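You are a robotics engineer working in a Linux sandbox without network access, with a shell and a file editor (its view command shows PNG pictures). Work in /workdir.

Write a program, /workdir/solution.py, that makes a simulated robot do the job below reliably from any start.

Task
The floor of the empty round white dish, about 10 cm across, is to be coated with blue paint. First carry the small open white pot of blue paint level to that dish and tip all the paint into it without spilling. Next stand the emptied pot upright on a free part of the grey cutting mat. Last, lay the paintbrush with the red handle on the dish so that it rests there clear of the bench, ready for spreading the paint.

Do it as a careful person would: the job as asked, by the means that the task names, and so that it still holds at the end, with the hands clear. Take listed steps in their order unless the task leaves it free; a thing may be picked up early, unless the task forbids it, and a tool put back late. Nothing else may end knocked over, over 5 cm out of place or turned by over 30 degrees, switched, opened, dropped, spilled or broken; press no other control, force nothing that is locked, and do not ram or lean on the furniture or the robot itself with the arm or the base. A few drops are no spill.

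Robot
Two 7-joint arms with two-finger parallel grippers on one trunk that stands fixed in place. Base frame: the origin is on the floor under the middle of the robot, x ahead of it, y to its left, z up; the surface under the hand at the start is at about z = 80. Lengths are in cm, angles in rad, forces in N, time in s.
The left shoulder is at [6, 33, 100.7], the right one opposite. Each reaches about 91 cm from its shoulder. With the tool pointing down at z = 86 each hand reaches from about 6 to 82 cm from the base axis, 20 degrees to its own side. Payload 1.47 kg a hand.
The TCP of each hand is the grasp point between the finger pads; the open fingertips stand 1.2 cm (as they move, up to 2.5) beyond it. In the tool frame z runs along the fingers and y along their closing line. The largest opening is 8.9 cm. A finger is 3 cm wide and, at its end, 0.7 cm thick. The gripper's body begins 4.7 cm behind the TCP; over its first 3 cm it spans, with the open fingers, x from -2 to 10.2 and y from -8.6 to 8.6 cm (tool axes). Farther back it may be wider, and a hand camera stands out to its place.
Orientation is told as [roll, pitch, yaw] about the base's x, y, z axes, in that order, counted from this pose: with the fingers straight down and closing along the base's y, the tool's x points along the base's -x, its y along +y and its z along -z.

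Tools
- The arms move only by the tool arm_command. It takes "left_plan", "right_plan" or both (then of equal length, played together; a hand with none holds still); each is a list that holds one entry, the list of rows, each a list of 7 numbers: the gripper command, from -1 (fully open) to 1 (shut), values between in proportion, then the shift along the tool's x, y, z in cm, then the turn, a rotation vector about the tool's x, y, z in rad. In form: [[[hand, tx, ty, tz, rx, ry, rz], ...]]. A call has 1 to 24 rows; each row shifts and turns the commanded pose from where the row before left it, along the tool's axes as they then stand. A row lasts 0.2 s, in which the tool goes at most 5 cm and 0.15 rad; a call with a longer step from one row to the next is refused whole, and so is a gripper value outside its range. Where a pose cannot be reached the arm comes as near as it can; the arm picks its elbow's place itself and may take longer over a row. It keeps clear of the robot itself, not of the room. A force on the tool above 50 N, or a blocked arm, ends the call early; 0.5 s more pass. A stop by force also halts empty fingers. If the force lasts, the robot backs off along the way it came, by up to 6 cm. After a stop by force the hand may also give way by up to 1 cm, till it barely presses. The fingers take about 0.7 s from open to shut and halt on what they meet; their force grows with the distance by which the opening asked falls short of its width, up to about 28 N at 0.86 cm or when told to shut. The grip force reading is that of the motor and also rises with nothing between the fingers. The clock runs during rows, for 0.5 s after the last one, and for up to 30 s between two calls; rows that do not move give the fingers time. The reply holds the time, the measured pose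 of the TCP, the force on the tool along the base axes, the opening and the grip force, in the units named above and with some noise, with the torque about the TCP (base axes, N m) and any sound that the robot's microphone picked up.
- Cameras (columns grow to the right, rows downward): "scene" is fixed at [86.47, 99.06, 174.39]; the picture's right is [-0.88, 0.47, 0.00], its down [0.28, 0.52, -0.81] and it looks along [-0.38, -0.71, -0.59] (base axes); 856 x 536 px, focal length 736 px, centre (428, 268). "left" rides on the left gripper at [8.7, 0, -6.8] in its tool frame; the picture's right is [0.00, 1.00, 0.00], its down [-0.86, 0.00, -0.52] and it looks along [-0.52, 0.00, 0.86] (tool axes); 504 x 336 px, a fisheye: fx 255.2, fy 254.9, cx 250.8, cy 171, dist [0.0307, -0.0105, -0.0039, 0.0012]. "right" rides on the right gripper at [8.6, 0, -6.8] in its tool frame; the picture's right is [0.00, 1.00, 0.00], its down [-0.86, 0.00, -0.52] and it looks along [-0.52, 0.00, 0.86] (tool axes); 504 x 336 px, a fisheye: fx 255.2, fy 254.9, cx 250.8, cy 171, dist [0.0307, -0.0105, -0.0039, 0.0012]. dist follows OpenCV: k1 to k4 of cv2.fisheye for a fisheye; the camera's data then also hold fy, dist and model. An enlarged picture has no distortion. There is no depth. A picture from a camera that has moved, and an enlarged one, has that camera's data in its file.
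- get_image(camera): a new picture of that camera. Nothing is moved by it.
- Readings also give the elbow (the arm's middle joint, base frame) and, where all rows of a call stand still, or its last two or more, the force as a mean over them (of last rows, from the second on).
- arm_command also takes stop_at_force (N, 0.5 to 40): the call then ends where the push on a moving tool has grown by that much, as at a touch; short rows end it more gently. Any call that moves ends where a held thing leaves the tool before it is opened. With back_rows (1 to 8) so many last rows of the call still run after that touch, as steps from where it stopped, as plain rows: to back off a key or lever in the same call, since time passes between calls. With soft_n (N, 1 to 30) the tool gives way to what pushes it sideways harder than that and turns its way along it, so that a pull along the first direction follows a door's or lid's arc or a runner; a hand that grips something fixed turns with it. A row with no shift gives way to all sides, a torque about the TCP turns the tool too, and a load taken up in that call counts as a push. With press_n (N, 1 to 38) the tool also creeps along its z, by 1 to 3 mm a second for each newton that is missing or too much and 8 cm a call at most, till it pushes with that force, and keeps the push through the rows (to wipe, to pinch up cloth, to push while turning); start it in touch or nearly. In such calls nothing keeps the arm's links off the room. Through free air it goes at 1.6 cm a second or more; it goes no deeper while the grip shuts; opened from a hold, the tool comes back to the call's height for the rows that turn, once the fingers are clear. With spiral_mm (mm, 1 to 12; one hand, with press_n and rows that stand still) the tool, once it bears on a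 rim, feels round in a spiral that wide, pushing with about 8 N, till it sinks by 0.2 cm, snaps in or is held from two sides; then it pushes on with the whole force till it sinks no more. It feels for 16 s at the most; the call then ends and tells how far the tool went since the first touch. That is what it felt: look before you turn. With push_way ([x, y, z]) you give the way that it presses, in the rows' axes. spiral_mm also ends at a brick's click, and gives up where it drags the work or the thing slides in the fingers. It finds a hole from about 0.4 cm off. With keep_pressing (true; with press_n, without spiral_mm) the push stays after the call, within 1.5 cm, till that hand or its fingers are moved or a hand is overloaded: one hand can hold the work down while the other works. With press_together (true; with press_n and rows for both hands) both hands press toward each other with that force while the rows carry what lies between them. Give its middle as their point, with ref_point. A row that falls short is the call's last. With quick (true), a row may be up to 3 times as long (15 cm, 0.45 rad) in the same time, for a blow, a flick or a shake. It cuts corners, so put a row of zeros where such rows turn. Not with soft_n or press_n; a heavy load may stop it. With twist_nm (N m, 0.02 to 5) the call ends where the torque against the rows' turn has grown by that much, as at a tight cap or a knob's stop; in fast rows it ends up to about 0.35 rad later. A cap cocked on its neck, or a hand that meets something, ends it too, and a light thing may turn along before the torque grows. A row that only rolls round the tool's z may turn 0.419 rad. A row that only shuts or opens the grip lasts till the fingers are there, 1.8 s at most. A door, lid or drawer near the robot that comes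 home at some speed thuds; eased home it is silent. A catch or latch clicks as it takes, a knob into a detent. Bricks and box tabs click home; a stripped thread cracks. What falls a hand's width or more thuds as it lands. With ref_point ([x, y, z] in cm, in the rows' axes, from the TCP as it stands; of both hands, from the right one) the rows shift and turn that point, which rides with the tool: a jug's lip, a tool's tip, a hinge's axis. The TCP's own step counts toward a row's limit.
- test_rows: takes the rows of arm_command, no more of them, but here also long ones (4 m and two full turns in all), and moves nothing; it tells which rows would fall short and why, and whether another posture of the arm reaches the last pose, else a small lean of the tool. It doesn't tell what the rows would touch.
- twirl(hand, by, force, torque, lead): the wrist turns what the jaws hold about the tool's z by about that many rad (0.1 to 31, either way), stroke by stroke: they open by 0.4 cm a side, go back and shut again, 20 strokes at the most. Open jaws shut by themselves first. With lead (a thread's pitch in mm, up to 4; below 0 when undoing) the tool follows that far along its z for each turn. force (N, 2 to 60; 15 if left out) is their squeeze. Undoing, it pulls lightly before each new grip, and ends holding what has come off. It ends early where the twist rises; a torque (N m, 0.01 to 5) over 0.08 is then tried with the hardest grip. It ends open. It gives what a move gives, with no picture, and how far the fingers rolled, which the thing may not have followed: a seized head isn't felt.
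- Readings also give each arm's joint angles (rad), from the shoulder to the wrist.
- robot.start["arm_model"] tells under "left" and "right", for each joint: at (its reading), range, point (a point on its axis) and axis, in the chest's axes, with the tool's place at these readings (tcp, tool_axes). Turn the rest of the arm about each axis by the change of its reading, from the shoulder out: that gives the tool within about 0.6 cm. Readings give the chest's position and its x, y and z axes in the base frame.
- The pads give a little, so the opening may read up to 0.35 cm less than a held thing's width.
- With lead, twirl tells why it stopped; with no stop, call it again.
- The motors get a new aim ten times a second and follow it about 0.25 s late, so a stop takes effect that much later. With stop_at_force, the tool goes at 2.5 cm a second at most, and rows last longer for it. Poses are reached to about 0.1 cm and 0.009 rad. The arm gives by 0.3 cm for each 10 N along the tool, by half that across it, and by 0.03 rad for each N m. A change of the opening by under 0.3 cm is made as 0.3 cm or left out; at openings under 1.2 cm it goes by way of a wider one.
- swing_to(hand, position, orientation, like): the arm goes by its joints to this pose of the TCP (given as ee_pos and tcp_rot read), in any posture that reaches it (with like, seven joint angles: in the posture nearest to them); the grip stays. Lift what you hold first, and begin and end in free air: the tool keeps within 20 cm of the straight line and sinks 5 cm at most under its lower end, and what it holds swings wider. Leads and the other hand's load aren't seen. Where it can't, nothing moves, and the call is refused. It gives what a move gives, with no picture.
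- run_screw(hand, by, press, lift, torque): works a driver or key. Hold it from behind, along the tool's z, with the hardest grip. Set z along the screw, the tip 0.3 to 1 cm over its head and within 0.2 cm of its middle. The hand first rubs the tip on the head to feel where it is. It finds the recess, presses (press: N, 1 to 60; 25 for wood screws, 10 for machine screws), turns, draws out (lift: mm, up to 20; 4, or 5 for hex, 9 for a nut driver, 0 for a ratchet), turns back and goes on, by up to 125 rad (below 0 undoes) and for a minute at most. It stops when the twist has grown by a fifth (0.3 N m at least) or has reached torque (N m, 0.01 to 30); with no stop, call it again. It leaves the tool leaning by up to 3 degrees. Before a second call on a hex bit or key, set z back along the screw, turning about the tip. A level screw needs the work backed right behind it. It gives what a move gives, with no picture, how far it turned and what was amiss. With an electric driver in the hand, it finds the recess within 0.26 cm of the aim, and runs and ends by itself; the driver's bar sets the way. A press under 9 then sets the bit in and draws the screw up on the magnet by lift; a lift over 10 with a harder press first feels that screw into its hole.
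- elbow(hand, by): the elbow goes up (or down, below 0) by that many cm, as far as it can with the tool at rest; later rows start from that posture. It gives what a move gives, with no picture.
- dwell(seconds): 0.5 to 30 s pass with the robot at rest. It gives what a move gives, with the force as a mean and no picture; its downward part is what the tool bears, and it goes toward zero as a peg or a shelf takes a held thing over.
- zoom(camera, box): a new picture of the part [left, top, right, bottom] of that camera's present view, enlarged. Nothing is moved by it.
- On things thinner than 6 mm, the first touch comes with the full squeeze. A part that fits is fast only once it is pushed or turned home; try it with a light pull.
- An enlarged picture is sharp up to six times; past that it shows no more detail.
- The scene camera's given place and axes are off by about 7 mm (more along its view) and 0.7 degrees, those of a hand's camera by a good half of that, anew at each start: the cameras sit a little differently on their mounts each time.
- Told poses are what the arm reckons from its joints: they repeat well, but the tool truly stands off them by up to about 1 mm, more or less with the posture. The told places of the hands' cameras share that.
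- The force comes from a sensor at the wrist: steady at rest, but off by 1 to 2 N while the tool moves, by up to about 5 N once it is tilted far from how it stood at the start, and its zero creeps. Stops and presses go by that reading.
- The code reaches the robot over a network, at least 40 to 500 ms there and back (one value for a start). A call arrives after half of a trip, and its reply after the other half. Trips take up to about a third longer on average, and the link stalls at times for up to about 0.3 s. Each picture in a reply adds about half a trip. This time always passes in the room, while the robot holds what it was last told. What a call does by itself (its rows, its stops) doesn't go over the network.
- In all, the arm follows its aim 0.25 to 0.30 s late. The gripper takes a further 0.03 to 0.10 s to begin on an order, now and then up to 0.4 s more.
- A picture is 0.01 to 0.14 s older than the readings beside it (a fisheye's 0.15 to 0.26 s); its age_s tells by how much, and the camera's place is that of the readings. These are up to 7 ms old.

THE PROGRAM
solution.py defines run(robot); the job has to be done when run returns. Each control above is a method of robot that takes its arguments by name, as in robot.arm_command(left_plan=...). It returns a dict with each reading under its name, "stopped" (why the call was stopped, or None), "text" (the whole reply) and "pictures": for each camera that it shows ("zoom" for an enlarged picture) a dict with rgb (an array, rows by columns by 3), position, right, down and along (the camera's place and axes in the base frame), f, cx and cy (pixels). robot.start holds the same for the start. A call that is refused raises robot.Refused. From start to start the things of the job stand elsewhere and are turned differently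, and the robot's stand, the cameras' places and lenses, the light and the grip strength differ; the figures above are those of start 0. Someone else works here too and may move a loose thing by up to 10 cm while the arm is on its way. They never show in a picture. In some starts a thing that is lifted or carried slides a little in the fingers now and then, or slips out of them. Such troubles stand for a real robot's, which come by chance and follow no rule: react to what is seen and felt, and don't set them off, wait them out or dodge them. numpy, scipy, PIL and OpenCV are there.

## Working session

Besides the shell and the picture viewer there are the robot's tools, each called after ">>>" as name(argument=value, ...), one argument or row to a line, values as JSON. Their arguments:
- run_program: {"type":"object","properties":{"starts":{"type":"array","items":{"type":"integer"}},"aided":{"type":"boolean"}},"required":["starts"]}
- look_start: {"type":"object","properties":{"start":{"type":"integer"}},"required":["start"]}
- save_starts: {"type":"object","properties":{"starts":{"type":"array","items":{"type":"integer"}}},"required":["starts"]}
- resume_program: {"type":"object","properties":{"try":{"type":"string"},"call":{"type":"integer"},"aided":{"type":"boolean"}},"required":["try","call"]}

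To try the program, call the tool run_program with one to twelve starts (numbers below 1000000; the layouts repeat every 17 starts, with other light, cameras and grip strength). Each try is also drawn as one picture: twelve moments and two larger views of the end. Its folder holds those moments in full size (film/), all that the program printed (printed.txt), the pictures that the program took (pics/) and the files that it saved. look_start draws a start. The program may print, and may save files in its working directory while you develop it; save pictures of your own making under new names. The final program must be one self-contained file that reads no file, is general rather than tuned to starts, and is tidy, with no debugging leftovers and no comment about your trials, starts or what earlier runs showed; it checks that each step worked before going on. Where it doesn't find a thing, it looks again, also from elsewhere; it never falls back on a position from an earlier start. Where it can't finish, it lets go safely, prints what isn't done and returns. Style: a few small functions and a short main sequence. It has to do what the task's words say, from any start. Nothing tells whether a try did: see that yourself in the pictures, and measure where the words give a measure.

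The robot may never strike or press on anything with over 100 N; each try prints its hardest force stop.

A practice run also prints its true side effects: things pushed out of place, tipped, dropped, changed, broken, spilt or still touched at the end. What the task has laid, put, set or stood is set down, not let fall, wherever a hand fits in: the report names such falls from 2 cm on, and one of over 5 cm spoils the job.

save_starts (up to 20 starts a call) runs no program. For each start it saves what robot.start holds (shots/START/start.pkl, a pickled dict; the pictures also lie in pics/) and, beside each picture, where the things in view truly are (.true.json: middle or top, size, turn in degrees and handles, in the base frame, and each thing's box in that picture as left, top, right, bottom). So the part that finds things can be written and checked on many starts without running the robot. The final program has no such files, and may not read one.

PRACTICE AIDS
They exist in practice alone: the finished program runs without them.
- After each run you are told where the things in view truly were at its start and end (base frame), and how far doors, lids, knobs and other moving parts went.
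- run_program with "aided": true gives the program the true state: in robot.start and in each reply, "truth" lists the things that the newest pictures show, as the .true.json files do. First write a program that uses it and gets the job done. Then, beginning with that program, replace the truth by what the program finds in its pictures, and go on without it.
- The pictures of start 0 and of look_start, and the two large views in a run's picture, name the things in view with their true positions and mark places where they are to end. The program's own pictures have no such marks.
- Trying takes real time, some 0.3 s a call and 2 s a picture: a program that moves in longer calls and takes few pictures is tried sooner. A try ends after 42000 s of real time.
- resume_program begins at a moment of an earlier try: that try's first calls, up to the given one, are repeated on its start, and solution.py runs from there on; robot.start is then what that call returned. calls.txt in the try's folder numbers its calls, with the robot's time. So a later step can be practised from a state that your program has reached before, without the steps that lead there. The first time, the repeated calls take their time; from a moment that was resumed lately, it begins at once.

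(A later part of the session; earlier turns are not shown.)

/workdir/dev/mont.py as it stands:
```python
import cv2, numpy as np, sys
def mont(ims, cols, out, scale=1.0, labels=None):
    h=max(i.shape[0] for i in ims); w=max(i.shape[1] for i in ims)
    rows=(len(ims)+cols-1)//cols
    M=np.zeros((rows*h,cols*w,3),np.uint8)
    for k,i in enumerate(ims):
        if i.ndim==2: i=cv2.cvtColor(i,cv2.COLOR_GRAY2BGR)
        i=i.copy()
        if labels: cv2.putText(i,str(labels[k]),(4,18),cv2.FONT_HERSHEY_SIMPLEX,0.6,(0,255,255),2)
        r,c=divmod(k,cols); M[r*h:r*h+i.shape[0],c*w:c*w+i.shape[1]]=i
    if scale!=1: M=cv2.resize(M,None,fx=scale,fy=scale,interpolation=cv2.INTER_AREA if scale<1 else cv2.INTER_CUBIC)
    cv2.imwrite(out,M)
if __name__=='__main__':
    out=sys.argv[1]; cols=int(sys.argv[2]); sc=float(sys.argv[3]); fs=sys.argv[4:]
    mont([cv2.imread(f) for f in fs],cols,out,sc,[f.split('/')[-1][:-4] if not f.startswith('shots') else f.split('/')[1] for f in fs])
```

View /workdir/view/a.png

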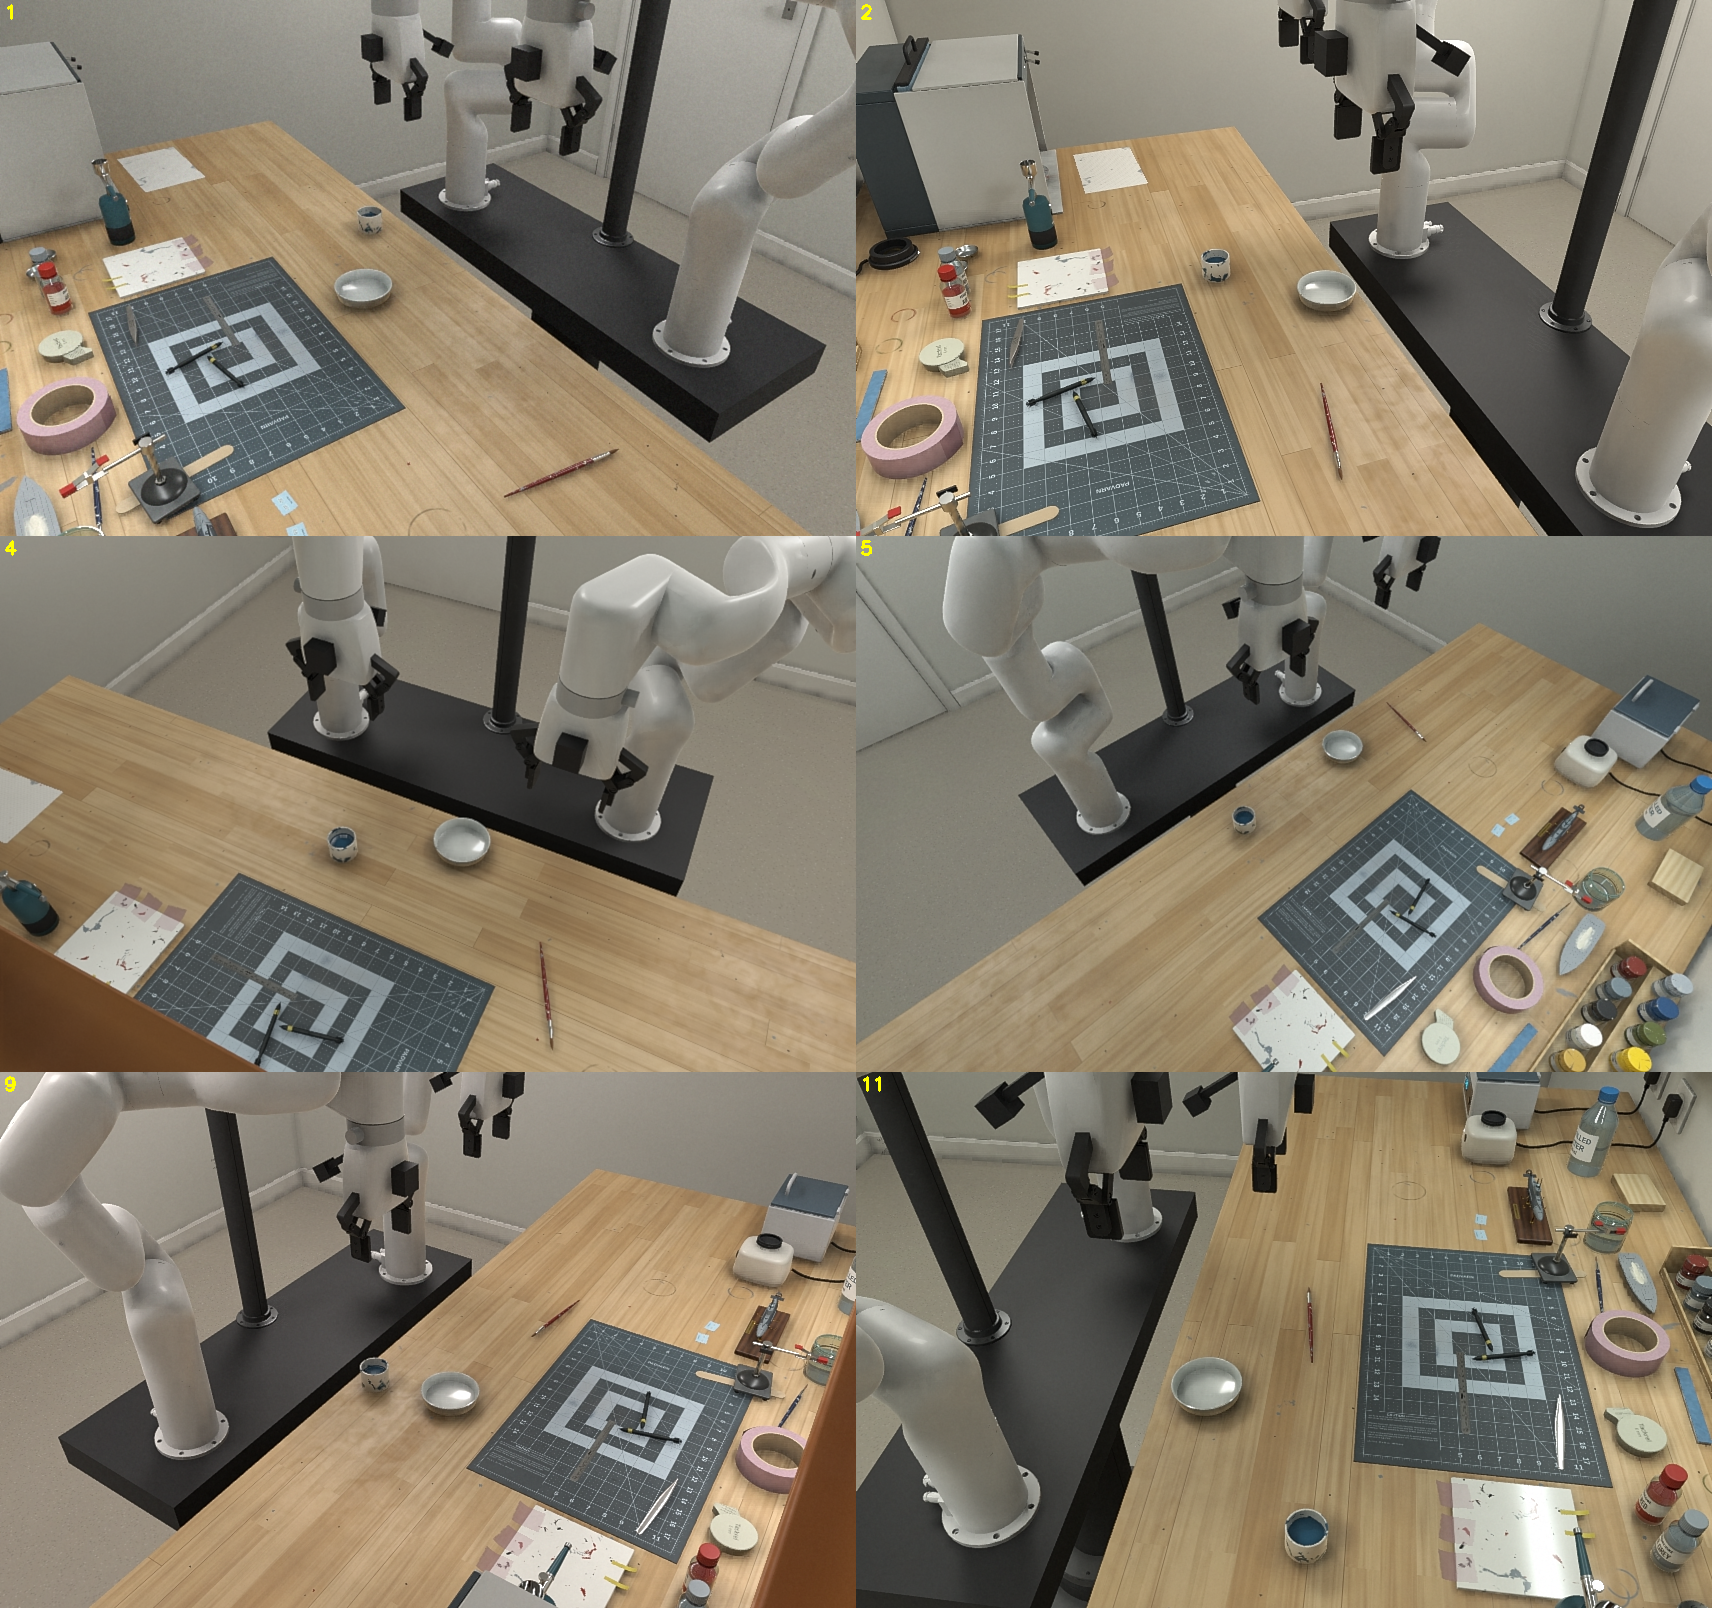

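View /workdir/view/b.png

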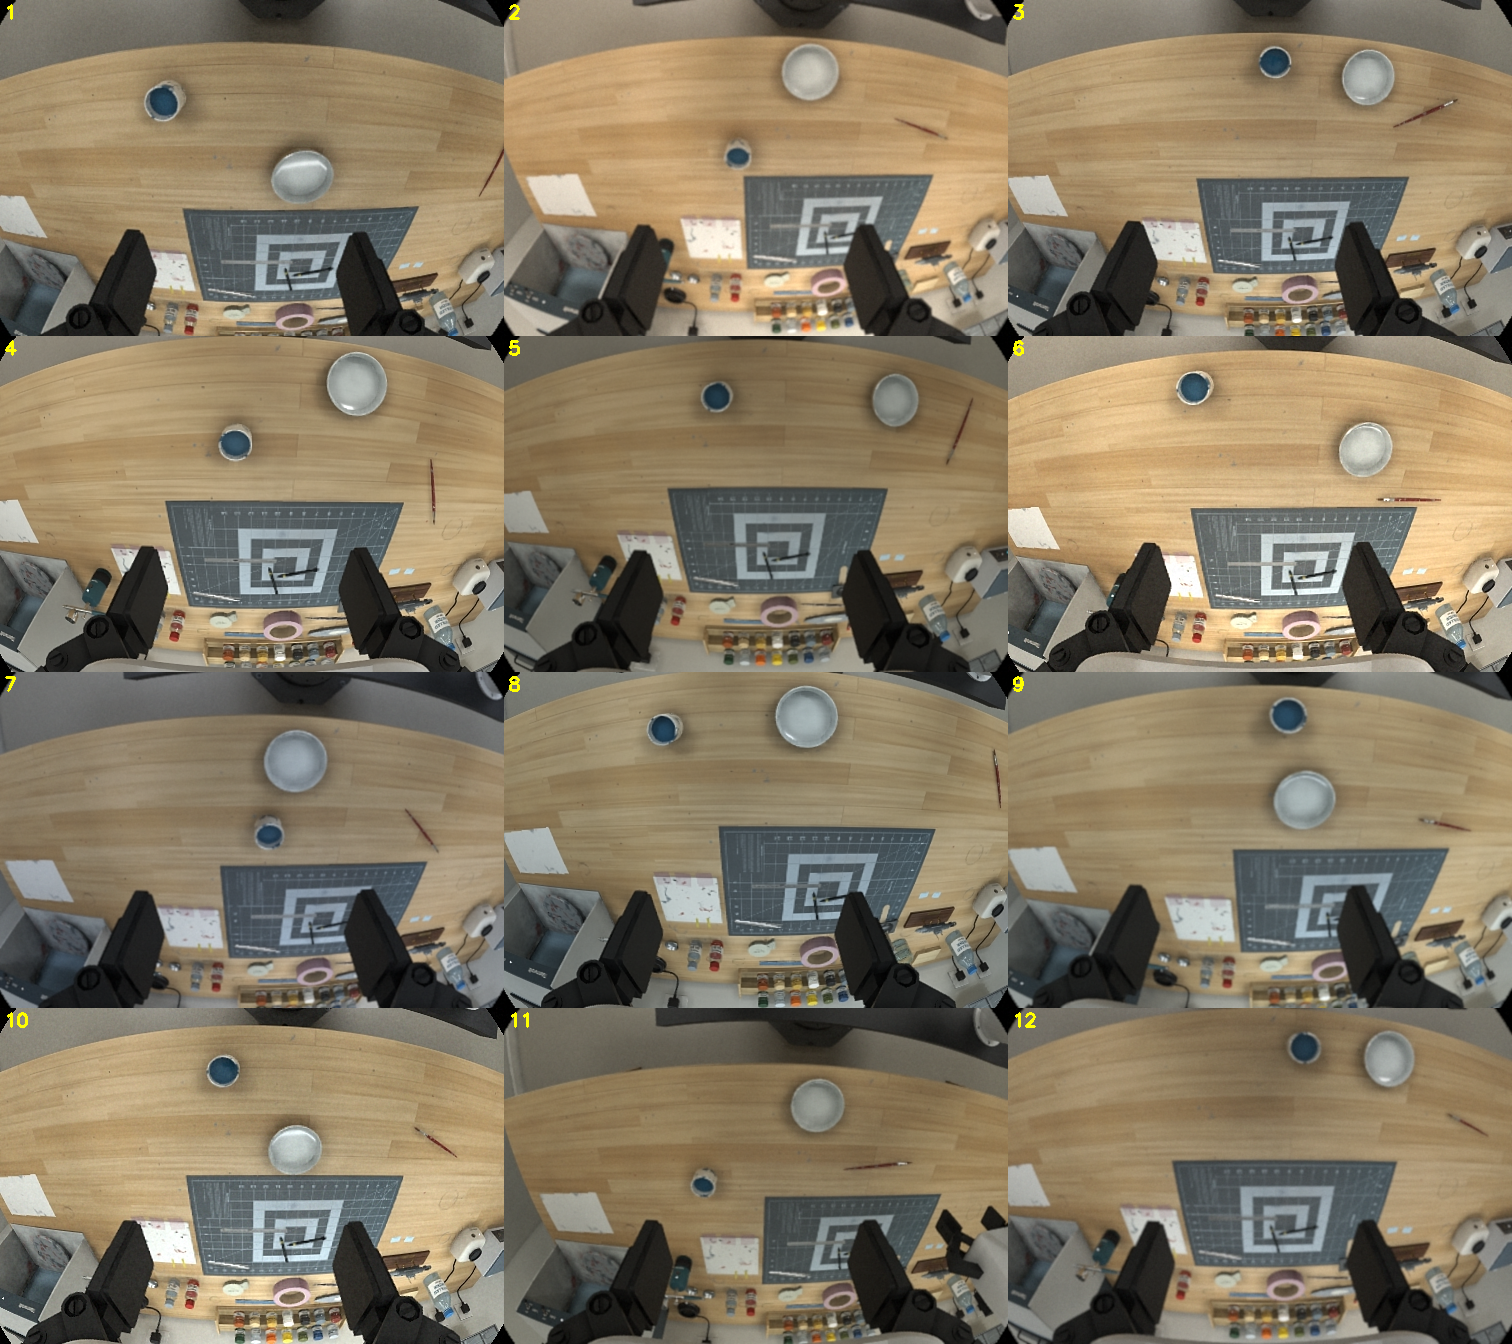

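```bash
cd /workdir; cat > dev/base.py <<'E'
import numpy as np, cv2, pickle
from scipy.spatial.transform import Rotation as Rot
R0=np.diag([-1.,1,-1])
def pose(r,h): return np.array(r[h+'_ee_pos'],float), Rot.from_euler('xyz',r[h+'_tcp_rot']).as_matrix()@R0
def ori(yaw,lean=0):
    # lean>0: body swings toward the tool's -x side (camera on top)
    return Rot.from_euler('z',yaw).as_matrix()@Rot.from_euler('y',lean).as_matrix()@R0
def rows_for(p,R,way,g):
    rows=[]
    for q,S in way:
        rows.append([float(g),*map(float,R.T@(q-p)),*map(float,Rot.from_matrix(R.T@S).as_rotvec())]); p,R=q,S
    return rows
def line(p,R,q,S,v=4.0,w=0.12,smooth=False):
    rv=Rot.from_matrix(R.T@S).as_rotvec()
    k=1.58 if smooth else 1
    n=max(1,int(np.ceil(k*max(np.linalg.norm(q-p)/v,np.linalg.norm(rv)/w))))
    ts=np.arange(1,n+1)/n
    if smooth: ts=(1-np.cos(np.pi*ts))/2
    return [(p+(q-p)*t,R@Rot.from_rotvec(rv*t).as_matrix()) for t in ts]
class B:
    def __init__(s,robot):
        s.robot=robot; s.r=robot.start; s.g={'left':-1,'right':-1}
    def play(s,h,way,g=None,**kw):
        if g is not None: s.g[h]=g
        p,R=pose(s.r,h); rows=rows_for(p,R,way,s.g[h])
        for i in range(0,len(rows),24):
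            s.r=s.robot.arm_command(**{h+'_plan':[rows[i:i+24]]},**kw)
            if s.r['stopped']: print('STOP',s.r['stopped']); break
        return s.r
    def go(s,h,q,S=None,g=None,v=4.0,w=0.12,smooth=False,**kw):
        p,R=pose(s.r,h)
        S=R if S is None else S
        r=s.play(h,line(p,R,np.array(q,float),S,v,w,smooth),g,**kw)
        p,R=pose(r,h)
        print(h,'t',r['clock'],'err',np.round(p-q,2),round(Rot.from_matrix(R.T@S).magnitude(),3),'w',r[h+'_grip_width'],'F',r[h+'_force'],'q',r[h+'_joint angles'])
        return r
    def grip(s,h,g):
        s.g[h]=g
        s.r=s.robot.arm_command(**{h+'_plan':[[[g,0,0,0,0,0,0]]]})
        print('grip',s.r[h+'_grip_width'],s.r[h+'_finger_force'])
        return s.r
    def zoom_at(s,cam,P,half):
        c=s.robot.start['pictures'][cam]; d=np.array(P)-c['position']
        z=d@c['along']; u=c['cx']+c['f']*(d@c['right'])/z; v=c['cy']+c['f']*(d@c['down'])/z; k=half*c['f']/z
        H,W=c['rgb'].shape[:2]
        return s.robot.zoom(camera=cam,box=[int(max(0,u-k)),int(max(0,v-k)),int(min(W,u+k)),int(min(H,v+k))])
def truth(r,name):
    t=r['truth']
    if isinstance(t,dict): t=t.get('things',t)
    for o in t:
        if o['name']==name: return o
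E
cat > dev/e1.py <<'E'
def run(robot):
    b=B(robot)
    print(type(robot.start['truth']), robot.start['truth'])
    pot=np.array(truth(robot.start,'blue paint pot')['centre']); dish=np.array(truth(robot.start,'white dish')['centre']); br=np.array(truth(robot.start,'red paintbrush')['centre'])
    r=b.zoom_at('scene',pot,5); print(r['text'], {k:(v.shape if k=='rgb' else v) for k,v in r['pictures']['zoom'].items()}, r.keys())
    b.zoom_at('scene',dish,7); b.zoom_at('scene',br,10)
    r=b.go('left',[35,35,112]); print(r['text']); print(r.keys(), r.get('pictures',{}).keys())
    r=robot.test_rows(right_plan=[[[-1,0,0,10,0,0,0],[-1,-70,0,0,0,0,0],[-1,70,0,0,0,0,0],[-1,0,0,0,0,0,2.0]]]); print(r)
    r=robot.test_rows(right_plan=[[[-1,0,0,10,0,0,0],[-1,0,0,0,0,0,-2.0]]]); print(r)
    b.go('right',[45,-10,92])
    b.zoom_at('scene',[45,-10,102],16)
    b.go('right',[45,-10,92],ori(-np.pi/2))
    b.zoom_at('scene',[45,-10,102],16)
    b.grip('right',1)
    b.zoom_at('scene',[45,-10,102],16)
    b.grip('right',-0.12)
    b.zoom_at('scene',[45,-10,102],16)
    r=robot.get_image(camera='right'); print(r['text'])
    r=robot.zoom(camera='right',box=[150,100,350,300]); print(r['text'],{k:(v.shape if k=='rgb' else v) for k,v in r['pictures']['zoom'].items()})
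E
cat dev/base.py dev/e1.py > solution.py
```

```text
(no output)
```

>>> run_program(
  starts=[11],
  aided=true,
)

```text
start 11: the program ran to its end; ended at 16 s after 16 calls; force stops 0; side effects: none; picture: runs/002_start11/film.png
truly, at the start (base frame, cm): blue paint pot middle [48.5, -36.9, 82.0], turned 161.0 degrees; white dish middle [32.1, -14.8, 81.2], turned 20.0 degrees; cutting mat top [69.0, 0.0, 80.2], turned -90.0 degrees; red paintbrush middle [45.3, 1.7, 80.3], turned 97.0 degrees; steel rule middle [68.5, -10.0, 80.2], turned -90.0 degrees; model torpedo middle [72.2, 3.2, 80.6], turned -77.0 degrees; model torpedo middle [75.0, -2.3, 80.6], turned -165.0 degrees
truly, at the end (base frame, cm): blue paint pot middle [48.5, -36.9, 82.0], turned 161.0 degrees; white dish middle [32.1, -14.8, 81.2], turned 20.0 degrees; cutting mat top [69.0, 0.0, 80.2], turned -90.0 degrees; red paintbrush middle [45.3, 1.7, 80.3], turned 97.0 degrees; steel rule middle [68.5, -10.0, 80.2], turned -90.0 degrees; lilac tape piece middle [66.2, -28.1, 80.7], its own corners [[64.0, -26.4, 81.3], [64.1, -30.0, 81.2], [68.6, -29.8, 80.6], [68.4, -26.2, 80.6]], 100% lying open; model torpedo middle [72.2, 3.2, 80.6], turned -77.0 degrees; model torpedo middle [75.0, -2.3, 80.6], turned -165.0 degrees; lilac tape piece middle [66.3, -33.0, 80.7], its own corners [[64.3, -31.1, 81.2], [64.0, -34.7, 81.3], [68.5, -35.0, 80.6], [68.7, -31.4, 80.6]], 100% lying open; lilac tape piece middle [66.1, -37.8, 80.7], its own corners [[63.9, -36.1, 81.3], [64.0, -39.7, 81.3], [68.5, -39.5, 80.6], [68.3, -35.9, 80.6]], 100% lying open; tweezers leg middle [81.1, -15.9, 80.7], turned to 4.2 degrees (shut 4.0, open 0.0); white tile top [73.5,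 -32.8, 80.6], turned -90.0 degrees; steel tweezers middle [81.1, -16.0, 80.3], turned -97.0 degrees; yellow tape strip middle [80.8, -28.8, 80.7], its own corners [[82.4, -29.0, 81.0], [82.4, -28.4, 81.0], [79.1, -28.6, 80.6], [79.1, -29.2, 80.6]], 100% lying open; yellow tape strip middle [80.9, -31.8, 80.7], its own corners [[82.5, -32.2, 81.0], [82.5, -31.6, 81.0], [79.2, -31.4, 80.6], [79.2, -32.0, 80.6]], 100% lying open
truly, parts that move: tweezers leg turns from 4 (shut) to 0 (open) degrees: 4.2 at the start, 4.2 to 4.2 on the way, 4.2 at the end
d', 'text', 'clock', 'left_ee_pos', 'left_tcp_rot', 'left_force', 'left_ft_torque', 'left_grip_width', 'left_finger_force', 'left_joint angles', 'left_elbow', 'right_ee_pos', 'right_tcp_rot', 'right_force', 'right_ft_torque', 'right_grip_width', 'right_finger_force', 'right_joint angles', 'right_elbow', "left joints allow a turn about the tool's z of", 'chest position', 'chest axes', 'truth', 'pictures']) dict_keys([])
{'stopped': None, 'text': 'right hand would fall short: row 2, 3 (row 2: joint 7 at its end (1 is at the shoulder); short by 30.7 cm and 0.0 rad; another posture of the arm reaches the last pose)', 'right hand would fall short': 'row 2, 3 (row 2: joint 7 at its end (1 is at the shoulder); short by 30.7 cm and 0.0 rad; another posture of the arm reaches the last pose)', 'truth': [{'name': 'blue paint pot', 'centre': [48.5, -36.9, 82.0], 'size': [5.0, 5.0, 4.0], 'yaw': 161.0, 'tilt': 0, 'foot_top_z': [80.0, 84.0]}, {'name': 'white dish', 'centre': [32.1, -14.8, 81.2], 'size': [10.0, 9.8, 2.5], 'yaw': 20.0, 'tilt': 0, 'foot_top_z': [80.0, 82.5]}, {'name': 'cutting mat', 'top': [69.0, 0.0, 80.2], 'size': [40.0, 24.0], 'yaw': -90.0}, {'name': 'red paintbrush', 'centre': [45.3, 1.7, 80.3], 'size': [17.4, 0.7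, 0.7], 'yaw': 97.0, 'tilt': 1, 'foot_top_z': [79.9, 80.8]}], 'pictures': {}}
{'stopped': None, 'text': 'every row is in reach', 'every row is in reach': '', 'truth': [{'name': 'blue paint pot', 'centre': [48.5, -36.9, 82.0], 'size': [5.0, 5.0, 4.0], 'yaw': 161.0, 'tilt': 0, 'foot_top_z': [80.0, 84.0]}, {'name': 'white dish', 'centre': [32.1, -14.8, 81.2], 'size': [10.0, 9.8, 2.5], 'yaw': 20.0, 'tilt': 0, 'foot_top_z': [80.0, 82.5]}, {'name': 'cutting mat', 'top': [69.0, 0.0, 80.2], 'size': [40.0, 24.0], 'yaw': -90.0}, {'name': 'red paintbrush', 'centre': [45.3, 1.7, 80.3], 'size': [17.4, 0.7, 0.7], 'yaw': 97.0, 'tilt': 1, 'foot_top_z': [79.9, 80.8]}], 'pictures': {}}
right t 6.8 err [ 0.1  -0.07  0.02] 0.005 w 8.88 F [0.4, -0.4, 0.2] q [1.328, 0.002, -0.798, 2.178, 0.0, 0.965, -2.609]
right t 10.8 err [-0.12  0.04 -0.01] 0.006 w 8.88 F [-0.2, 0.2, -0.4] q [1.255, -0.01, -0.719, 2.192, -0.007, 0.953, -1.028]
grip 0.0 14.9
grip 5.01 0.0
taken
2.20 times; it has an f, cx and cy of its own {'position': array([44.78, -1.32, 98.82]), 'right': array([ 1.    , -0.0016,  0.0018]), 'down': array([-0.0023, -0.8572,  0.515 ]), 'along': array([ 7.000e-04, -5.150e-01, -8.572e-01]), 'f': 560.7, 'cx': 254.0, 'cy': 173.0, 'age_s': 0.216, 'rgb': (504, 504, 3)}
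```

```bash
cd /workdir; ls -R runs/002_start11; cut -c1-400 runs/002_start11/printed.txt | head -40; cat runs/002_start11/calls.txt | cut -c1-200; python3 dev/mont.py view/a.png 4 0.8 runs/002_start11/pics/*zoom*.png
```

```text
runs/002_start11:
calls.txt
film
film.png
pics
printed.txt
solution.py

runs/002_start11/film:
00_0s.png
01_0s.png
02_7s.png
03_7s.png
04_7s.png
05_7s.png
06_13s.png
07_13s.png
08_13s.png
09_13s.png
10_16s.png
11_16s.png

runs/002_start11/pics:
000_left.json
000_left.png
000_right.json
000_right.png
000_scene.json
000_scene.png
001_zoom.json
001_zoom.png
002_zoom.json
002_zoom.png
003_zoom.json
003_zoom.png
009_zoom.json
009_zoom.png
011_zoom.json
011_zoom.png
014_zoom.json
014_zoom.png
016_zoom.json
016_zoom.png
017_right.json
017_right.png
018_zoom.json
018_zoom.png
<class 'list'> [{'name': 'blue paint pot', 'centre': [48.5, -36.9, 82.0], 'size': [5.0, 5.0, 4.0], 'yaw': 161.0, 'tilt': 0, 'foot_top_z': [80.0, 84.0]}, {'name': 'white dish', 'centre': [32.1, -14.8, 81.2], 'size': [10.0, 9.8, 2.5], 'yaw': 20.0, 'tilt': 0, 'foot_top_z': [80.0, 82.5]}, {'name': 'cutting mat', 'top': [69.0, 0.0, 80.2], 'size': [40.0, 24.0], 'yaw': -90.0}, {'name': 'red paintbrush', 
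6.31 times; it has an f, cx and cy of its own {'position': array([ 51.34, -78.45, 154.67]), 'right': array([0.993 , 0.1183, 0.    ]), 'down': array([ 0.0826, -0.6935, -0.7157]), 'along': array([-0.0847,  0.7106, -0.6984]), 'f': 4356.7, 'cx': 317.6, 'cy': -971.1, 'age_s': 0.029, 'rgb': (536, 856, 3)} dict_keys(['stopped', 'text', '6.31 times; it has an f, cx and cy of its own', 'truth', 'pictures']
left t 3.7 err [-0.03 -0.05  0.  ] 0.004 w 8.88 F [0.0, -0.5, 0.3] q [0.482, -0.67, -0.347, 2.14, -0.211, 1.639, -2.953]
clock: 3.7
left_ee_pos: [34.97, 34.95, 112.0]
left_tcp_rot: [-0.003, 0.0, -0.002]
left_force: [0.0, -0.5, 0.3]
left_ft_torque: [0.05, 0.02, 0.0]
left_grip_width: 8.88
left_finger_force: 0.1
left_joint angles: [0.482, -0.67, -0.347, 2.14, -0.211, 1.639, -2.953]
left_elbow: [-5.91, 41.2, 126.71]
right_ee_pos: [29.25, -26.05, 119.95]
right_tcp_rot: [0.0, 0.0, 0.0]
right_force: [-0.1, -0.6, -0.2]
right_ft_torque: [0.08, -0.02, 0.0]
right_grip_width: 8.88
right_finger_force: 0.0
right_joint angles: [1.157, -0.775, -0.398, 1.909, -0.295, 1.953, -2.388]
right_elbow: [1.01, -49.39, 125.0]
left joints allow a turn about the tool's z of: [1.396, -6.283]
chest position: [-0.01, -0.02, 100.71]
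chest axes: [[1.0, 0.0001, 0.0001], [-0.0001, 1.0, 0.0002], [-0.0001, -0.0002, 1.0]]
dict_keys(['stopped', 'text', 'clock', 'left_ee_pos', 'left_tcp_rot', 'left_force', 'left_ft_torque', 'left_grip_width', 'left_finger_force', 'left_joint angles', 'left_elbow', 'right_ee_pos', 'right_tcp_rot', 'right_force', 'right_ft_torque', 'right_grip_width', 'right_finger_force', 'right_joint angles', 'right_elbow', "left joints allow a turn about the tool's z of", 'chest position', 'chest ax
{'stopped': None, 'text': 'right hand would fall short: row 2, 3 (row 2: joint 7 at its end (1 is at the shoulder); short by 30.7 cm and 0.0 rad; another posture of the arm reaches the last pose)', 'right hand would fall short': 'row 2, 3 (row 2: joint 7 at its end (1 is at the shoulder); short by 30.7 cm and 0.0 rad; another posture of the arm reaches the last pose)', 'truth': [{'name': 'blue pai
{'stopped': None, 'text': 'every row is in reach', 'every row is in reach': '', 'truth': [{'name': 'blue paint pot', 'centre': [48.5, -36.9, 82.0], 'size': [5.0, 5.0, 4.0], 'yaw': 161.0, 'tilt': 0, 'foot_top_z': [80.0, 84.0]}, {'name': 'white dish', 'centre': [32.1, -14.8, 81.2], 'size': [10.0, 9.8, 2.5], 'yaw': 20.0, 'tilt': 0, 'foot_top_z': [80.0, 82.5]}, {'name': 'cutting mat', 'top': [69.0, 0.
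right t 6.8 err [ 0.1  -0.07  0.02] 0.005 w 8.88 F [0.4, -0.4, 0.2] q [1.328, 0.002, -0.798, 2.178, 0.0, 0.965, -2.609]
right t 10.8 err [-0.12  0.04 -0.01] 0.006 w 8.88 F [-0.2, 0.2, -0.4] q [1.255, -0.01, -0.719, 2.192, -0.007, 0.953, -1.028]
grip 0.0 14.9
grip 5.01 0.0
taken
2.20 times; it has an f, cx and cy of its own {'position': array([44.78, -1.32, 98.82]), 'right': array([ 1.    , -0.0016,  0.0018]), 'down': array([-0.0023, -0.8572,  0.515 ]), 'along': array([ 7.000e-04, -5.150e-01, -8.572e-01]), 'f': 560.7, 'cx': 254.0, 'cy': 173.0, 'age_s': 0.216, 'rgb': (504, 504, 3)}
1 0.2 s zoom
2 0.6 s zoom
3 1.0 s zoom
4 3.7 s arm_command
5 4.0 s test_rows
6 4.2 s test_rows
7 6.8 s arm_command
8 7.1 s zoom
9 10.8 s arm_command
10 11.1 s zoom
11 12.8 s arm_command
12 13.1 s zoom
13 14.6 s arm_command
14 14.9 s zoom
15 15.3 s get_image
16 15.7 s zoom
```

View /workdir/view/a.png

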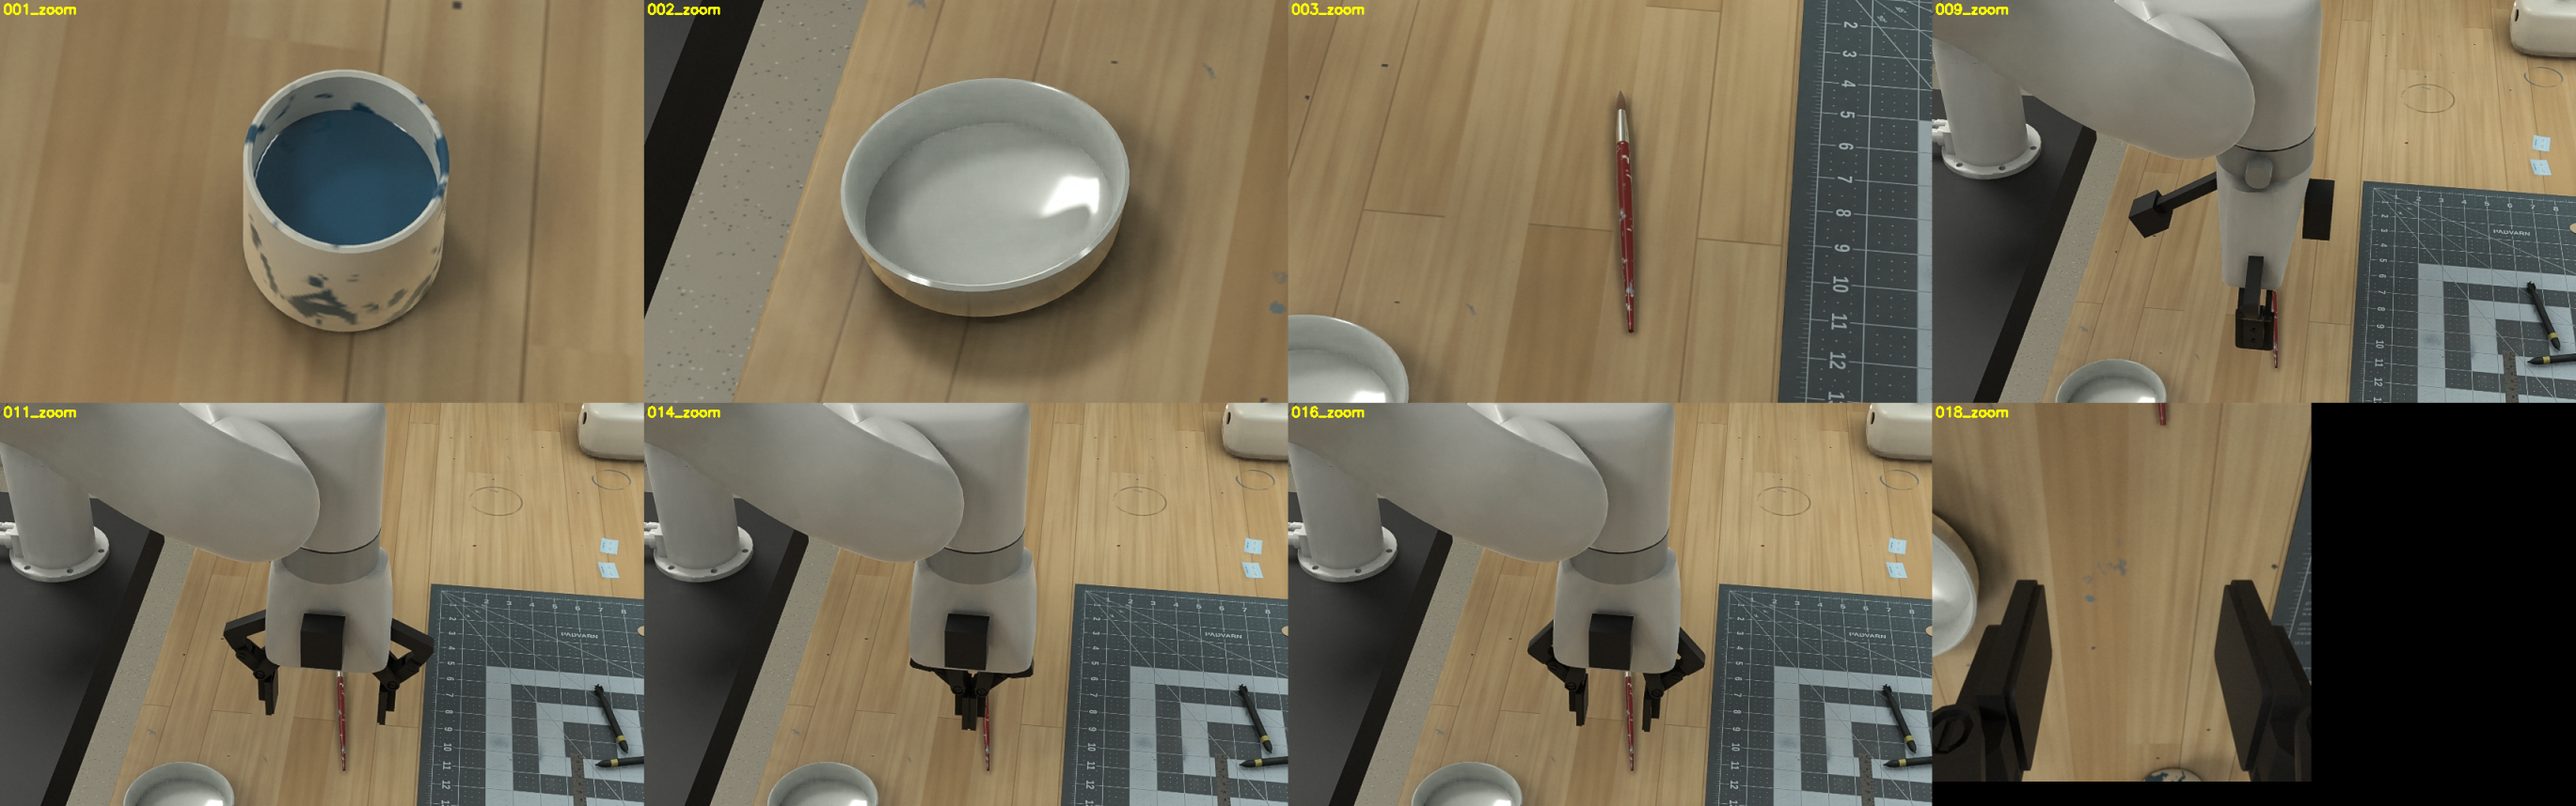

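```bash
cd /workdir; cat > dev/meas.py <<'E'
import cv2,json,numpy as np
def rect(f,origin,ax,ay,ext,s=25):
    c=json.load(open(f[:-4]+'.json')); im=cv2.imread(f)
    a=np.arange(ext[0],ext[1],1/s); b=np.arange(ext[2],ext[3],1/s)
    A,Bm=np.meshgrid(a,b); P=np.array(origin)+A[...,None]*np.array(ax)+Bm[...,None]*np.array(ay)-np.array(c['position'])
    z=P@c['along']; u=c['cx']+c['f']*(P@c['right'])/z; v=c['cy']+c['f']*(P@c['down'])/z
    o=cv2.remap(im,u.astype('f'),v.astype('f'),cv2.INTER_CUBIC)
    o=(255*(o/255.)**0.6).astype('uint8')
    for x in range(ext[0],ext[1],2):
        cv2.line(o,(int((x-ext[0])*s),0),(int((x-ext[0])*s),9999),(0,255,0) if x==0 else (255,120,0),1); cv2.putText(o,str(x),(int((x-ext[0])*s),12),0,0.4,(0,0,255))
    for y in range(ext[2],ext[3],2):
        cv2.line(o,(0,int((y-ext[2])*s)),(9999,int((y-ext[2])*s)),(0,255,0) if y==0 else (255,120,0),1); cv2.putText(o,str(y),(0,int((y-ext[2])*s)+10),0,0.4,(0,0,255))
    return o
if __name__=='__main__':
    d='runs/002_start11/pics/'
    a=rect(d+'009_zoom.png',[45,-10,92],[-1,0,0],[0,0,-1],(-10,14,-26,6),20)
    b=rect(d+'016_zoom.png',[45,-10,92],[-1,0,0],[0,0,-1],(-10,10,-26,6),20)
    cv2.imwrite('view/a.png',np.hstack([a,b]))
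E
python3 dev/meas.py
```

```text
(no output)
```

View /workdir/view/a.png

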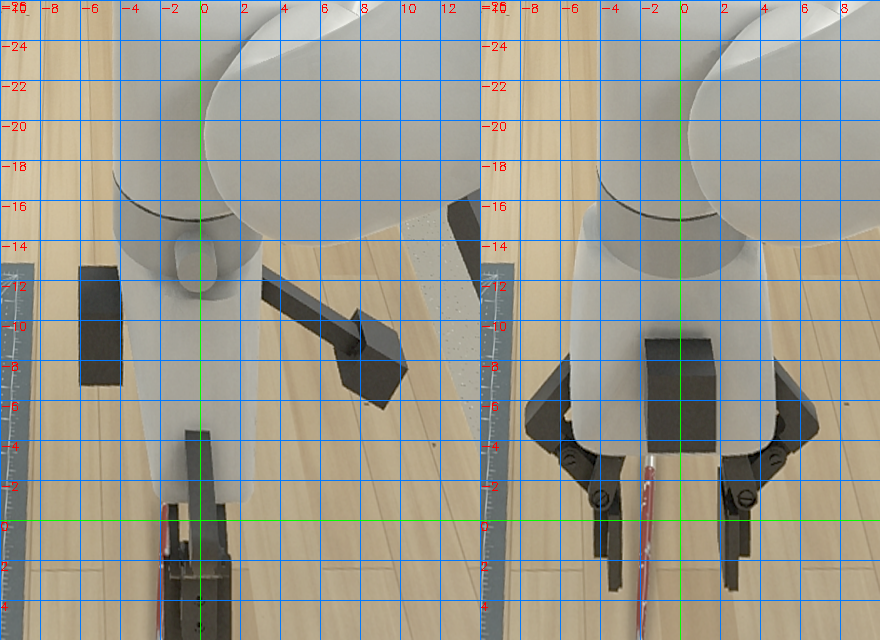

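```bash
cd /workdir; cat > dev/kin.py <<'E'
def rot(axis,a):
    x,y,z=axis; K=np.array([[0,-z,y],[z,0,-x],[-y,x,0]])
    return np.eye(3)+np.sin(a)*K+(1-np.cos(a))*K@K
def hold(heading,lean):
    return ori(heading+np.pi,lean)
class Arm:
    def __init__(s,start,h):
        m=start['arm_model'][h]; s.at=np.array(m['at']); s.lo,s.hi=np.array(m['range']).T
        s.pt=np.array(m['point'])+start['chest position']; s.ax=np.array(m['axis']); s.ax/=np.linalg.norm(s.ax,axis=1)[:,None]
        s.tcp=np.array(m['tcp'])+start['chest position']; s.R=Rot.from_matrix(np.array(m['tool_axes']).T).as_matrix()
    def fk(s,q):
        R=np.eye(3); t=np.zeros(3); P=[];A=[]
        for i in range(7):
            p=R@s.pt[i]+t; a=R@s.ax[i]; P.append(p); A.append(a)
            Q=rot(a,q[i]-s.at[i]); R=Q@R; t=Q@(t-p)+p
        return R@s.tcp+t,R@s.R,np.array(P),np.array(A)
    def ik(s,q,p,R,n=30):
        q=np.array(q,float)
        for _ in range(n):
            c,S,P,A=s.fk(q); e=np.r_[(p-c)/30,Rot.from_matrix(R@S.T).as_rotvec()]
            if np.abs(e).max()<2e-3: return q,True
            J=np.vstack([np.cross(A,c-P).T/30,A.T])
            d=J.T@np.linalg.solve(J@J.T+1e-3*np.eye(6),e)
            q=np.clip(q+d*min(1,0.4/np.abs(d).max()),s.lo,s.hi)
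        return q,False
E
cat > dev/k1.py <<'E'
exec(open('dev/base.py').read()); exec(open('dev/kin.py').read())
import json
np.set_printoptions(precision=2,suppress=True,linewidth=200)
st=pickle.load(open('shots/11/start.pkl','rb'))
A={h:Arm(st,h) for h in ['left','right']}
print(A['right'].fk([1.255, -0.01, -0.719, 2.192, -0.007, 0.953, -1.028])[:2], A['left'].fk([0.482, -0.67, -0.347, 2.14, -0.211, 1.639, -2.953])[:2])
print(hold(0,1.0))
a=np.radians(55)
arm=A['right']
# for each position: headings at which the leaning grasp (G) and the whole pour sweep (P) are feasible
for x,y in [(29,-32),(48,-37),(30,-12),(47,-25),(25,5),(50,-3),(40,3),(33,21)]:
    az=np.arctan2(y+33,x-6); out=[]
    for dh in range(-180,180,30):
        hd=az+np.radians(dh)
        best=None
        for sgn in ([dh] if abs(dh)<60 else [dh]):
            q,ok=arm.ik([az,0,0,1.5,0,1.5,az-az-np.radians(dh)*0],np.array([x,y,90.]),hold(az+0,0),100)
            ok2=True
            for k in np.linspace(0,1,10): q,ok=arm.ik(q,np.array([x,y,90.]),hold(az+np.radians(dh)*k*0.99,0)); 
            q0=q.copy(); res=[]
            for end,z in ((a,83),(a-np.radians(118),88)):
                q=q0.copy(); m=9; low=99; okk=True
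                for k in np.linspace(0,1,10):
                    q,ok=arm.ik(q,np.array([x,y,90+(z-90)*k]),hold(hd,end*k)); okk&=ok
                    m=min(m,np.minimum(q-arm.lo,arm.hi-q).min()); low=min(low,arm.fk(q)[2][4][2]-80)
                res.append(f'{m:.1f}/{low:2.0f}' if okk else '  --  ')
        out.append(f'{dh}:'+'|'.join(res))
    print((x,y),round(np.hypot(x-6,y+33)),'  '.join(out))
E
python3 dev/k1.py
```

```text
(array([44.88, -9.97, 92.01]), array([[ 0.,  1.,  0.],
       [ 1., -0.,  0.],
       [ 0.,  0., -1.]])) (array([ 34.96,  34.95, 112.01]), array([[-1.,  0.,  0.],
       [ 0.,  1., -0.],
       [-0., -0., -1.]]))
[[ 0.54 -0.    0.84]
 [-0.   -1.   -0.  ]
 [ 0.84  0.   -0.54]]
(29, -32) 23 -180:  --  |  --    -150:0.2/23|  --    -120:0.3/22|0.1/24  -90:0.2/21|0.3/25  -60:0.0/19|0.3/26  -30:  --  |0.3/26  0:  --  |0.3/26  30:  --  |0.3/26  60:0.0/19|0.3/26  90:0.2/21|0.3/25  120:0.3/22|0.1/24  150:0.2/23|  --  
(48, -37) 42 -180:  --  |  --    -150:0.2/23|0.4/25  -120:0.3/23|0.6/25  -90:0.5/22|0.8/25  -60:0.5/22|0.8/25  -30:0.4/23|0.8/26  0:0.2/11|0.8/26  30:0.4/23|0.8/26  60:0.5/22|0.8/25  90:0.5/22|0.8/25  120:0.3/23|0.6/25  150:0.2/23|0.4/25
(30, -12) 32 -180:  --  |  --    -150:  --  |0.1/25  -120:0.1/23|0.3/25  -90:0.3/23|0.5/25  -60:0.3/21|0.5/26  -30:  --  |0.5/26  0:  --  |0.5/26  30:  --  |0.5/26  60:0.3/21|0.5/26  90:0.3/23|0.5/25  120:0.1/23|0.3/25  150:  --  |0.1/25
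(47, -25) 42 -180:  --  |  --    -150:0.1/23|0.4/25  -120:0.3/23|0.6/25  -90:0.4/23|0.8/25  -60:0.5/22|0.8/25  -30:0.4/23|0.8/26  0:0.2/11|0.8/26  30:0.4/23|0.8/26  60:0.5/22|0.8/25  90:0.4/23|0.8/25  120:0.3/23|0.6/25  150:0.1/23|0.4/25
(25, 5) 42 -180:  --  |  --    -150:0.2/23|0.4/25  -120:0.4/23|0.7/25  -90:0.5/22|0.8/25  -60:0.5/22|0.8/25  -30:0.4/23|0.8/26  0:0.2/11|0.8/26  30:0.4/23|0.8/26  60:0.5/22|0.8/25  90:0.5/22|0.8/25  120:0.4/23|0.7/25  150:0.2/23|0.4/25
(50, -3) 53 -180:  --  |  --    -150:  --  |0.5/25  -120:0.7/22|1.0/24  -90:0.7/21|1.3/24  -60:0.7/22|1.1/24  -30:0.4/23|  --    0:0.6/11|  --    30:0.4/23|  --    60:0.7/22|1.1/24  90:0.7/21|1.3/24  120:0.7/22|1.0/24  150:  --  |0.5/25
(40, 3) 50 -180:  --  |  --    -150:0.3/23|0.5/25  -120:0.6/22|0.9/24  -90:0.6/22|1.1/24  -60:0.6/22|1.1/25  -30:0.4/23|  --    0:0.5/11|  --    30:0.4/23|  --    60:0.6/22|1.1/25  90:0.6/22|1.1/24  120:0.6/22|0.9/24  150:0.3/23|0.5/25
(33, 21) 60 -180:  --  |0.1/14  -150:  --  |0.6/25  -120:  --  |1.1/24  -90:1.0/20|1.2/23  -60:0.9/20|  --    -30:0.8/21|  --    0:0.8/11|  --    30:0.9/21|  --    60:0.9/20|  --    90:1.0/20|1.2/23  120:  --  |1.1/24  150:  --  |0.6/25
```

```bash
cd /workdir; cat > dev/e2.py <<'E'
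Z=np.array([0,0,1.])
def run(robot):
    b=B(robot); st=robot.start
    pot=np.array(truth(st,'blue paint pot')['centre']); dish=np.array(truth(st,'white dish')['centre'])
    a=np.radians(55); h='right'; arm=Arm(st,h)
    b.go('left',[35,35,115])
    az=np.arctan2(pot[1]+33,pot[0]-6); hd=az+np.radians(80)
    g=np.array([pot[0],pot[1],82.8])
    q,ok=arm.ik([az,0,0,1.5,0,1.5,0],g+12*Z,hold(az,0),100)
    for k in np.linspace(0,1,10): q,ok=arm.ik(q,g+12*Z,hold(az+np.radians(80)*k,0))
    for k in np.linspace(0,1,10): q,ok=arm.ik(q,g+12*Z,hold(hd,a*k))
    print(q,ok)
    eul=Rot.from_matrix(hold(hd,a)@R0).as_euler('xyz')
    b.r=robot.swing_to(hand=h,position=[float(v) for v in g+12*Z],orientation=[float(v) for v in eul],like=[float(v) for v in q]); print(b.r['text'])
    r=robot.get_image(camera=h); print(r['truth'])
    b.go(h,g+5*Z,hold(hd,a))
    r=robot.get_image(camera=h); print(truth(r,'blue paint pot'))
    b.go(h,g,hold(hd,a),v=1.5)
    robot.get_image(camera=h); b.zoom_at('scene',g,10)
    b.r=robot.arm_command(right_plan=[[[float(x),0,0,0,0,0,0] for x in np.linspace(-0.8,0.1,10)]]); b.g[h]=0.1; print(b.r['text'])
    robot.get_image(camera=h); b.zoom_at('scene',g,10)
    b.go(h,g+3.5*Z,hold(hd,a),v=1.0,smooth=True)
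    r=robot.get_image(camera=h); print(truth(r,'blue paint pot'))
    hp=np.arctan2(dish[1]+33,dish[0]-6)+np.radians(90); d=np.array([np.cos(hp),np.sin(hp),0])
    def pp(th):
        lip=2.5*(np.cos(th)*d-np.sin(th)*Z)+1.2*(np.sin(th)*d+np.cos(th)*Z)
        lz=83.5+4*max(np.cos(th),0); bb=th-a
        p=np.array([dish[0],dish[1],lz])-1.5*d*max(0,1-th/2)-lip
        p[2]=max(p[2],80+2.0-(7*np.cos(bb)-10.4*np.sin(bb)))
        return p,hold(hp,a-th)
    b.go(h,*pp(0),v=2.0,w=0.08,smooth=True)
    r=robot.get_image(camera=h); print(r['truth']); b.zoom_at('scene',dish+3*Z,9)
    th0=0
    for t in [25,40,55,70,85,100,115]:
        t=np.radians(t); b.play(h,[pp(x) for x in np.linspace(th0,t,7)[1:]]); th0=t
        print(round(np.degrees(t)),b.r['clock'],b.r[h+'_force'],b.r[h+'_joint angles'],pose(b.r,h)[0]-pp(t)[0])
        b.zoom_at('scene',dish+3*Z,9); r=robot.get_image(camera=h); print(truth(r,'blue paint pot'),truth(r,'white dish'))
    robot.dwell(seconds=4); b.zoom_at('scene',dish+3*Z,9); robot.get_image(camera=h)
    b.play(h,[pp(x) for x in np.linspace(th0,0,20)[1:]])
    b.zoom_at('scene',dish+3*Z,9); r=robot.get_image(camera=h); print(r['truth'])
E
cat dev/base.py dev/kin.py dev/e2.py > solution.py
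```

```text
(no output)
```

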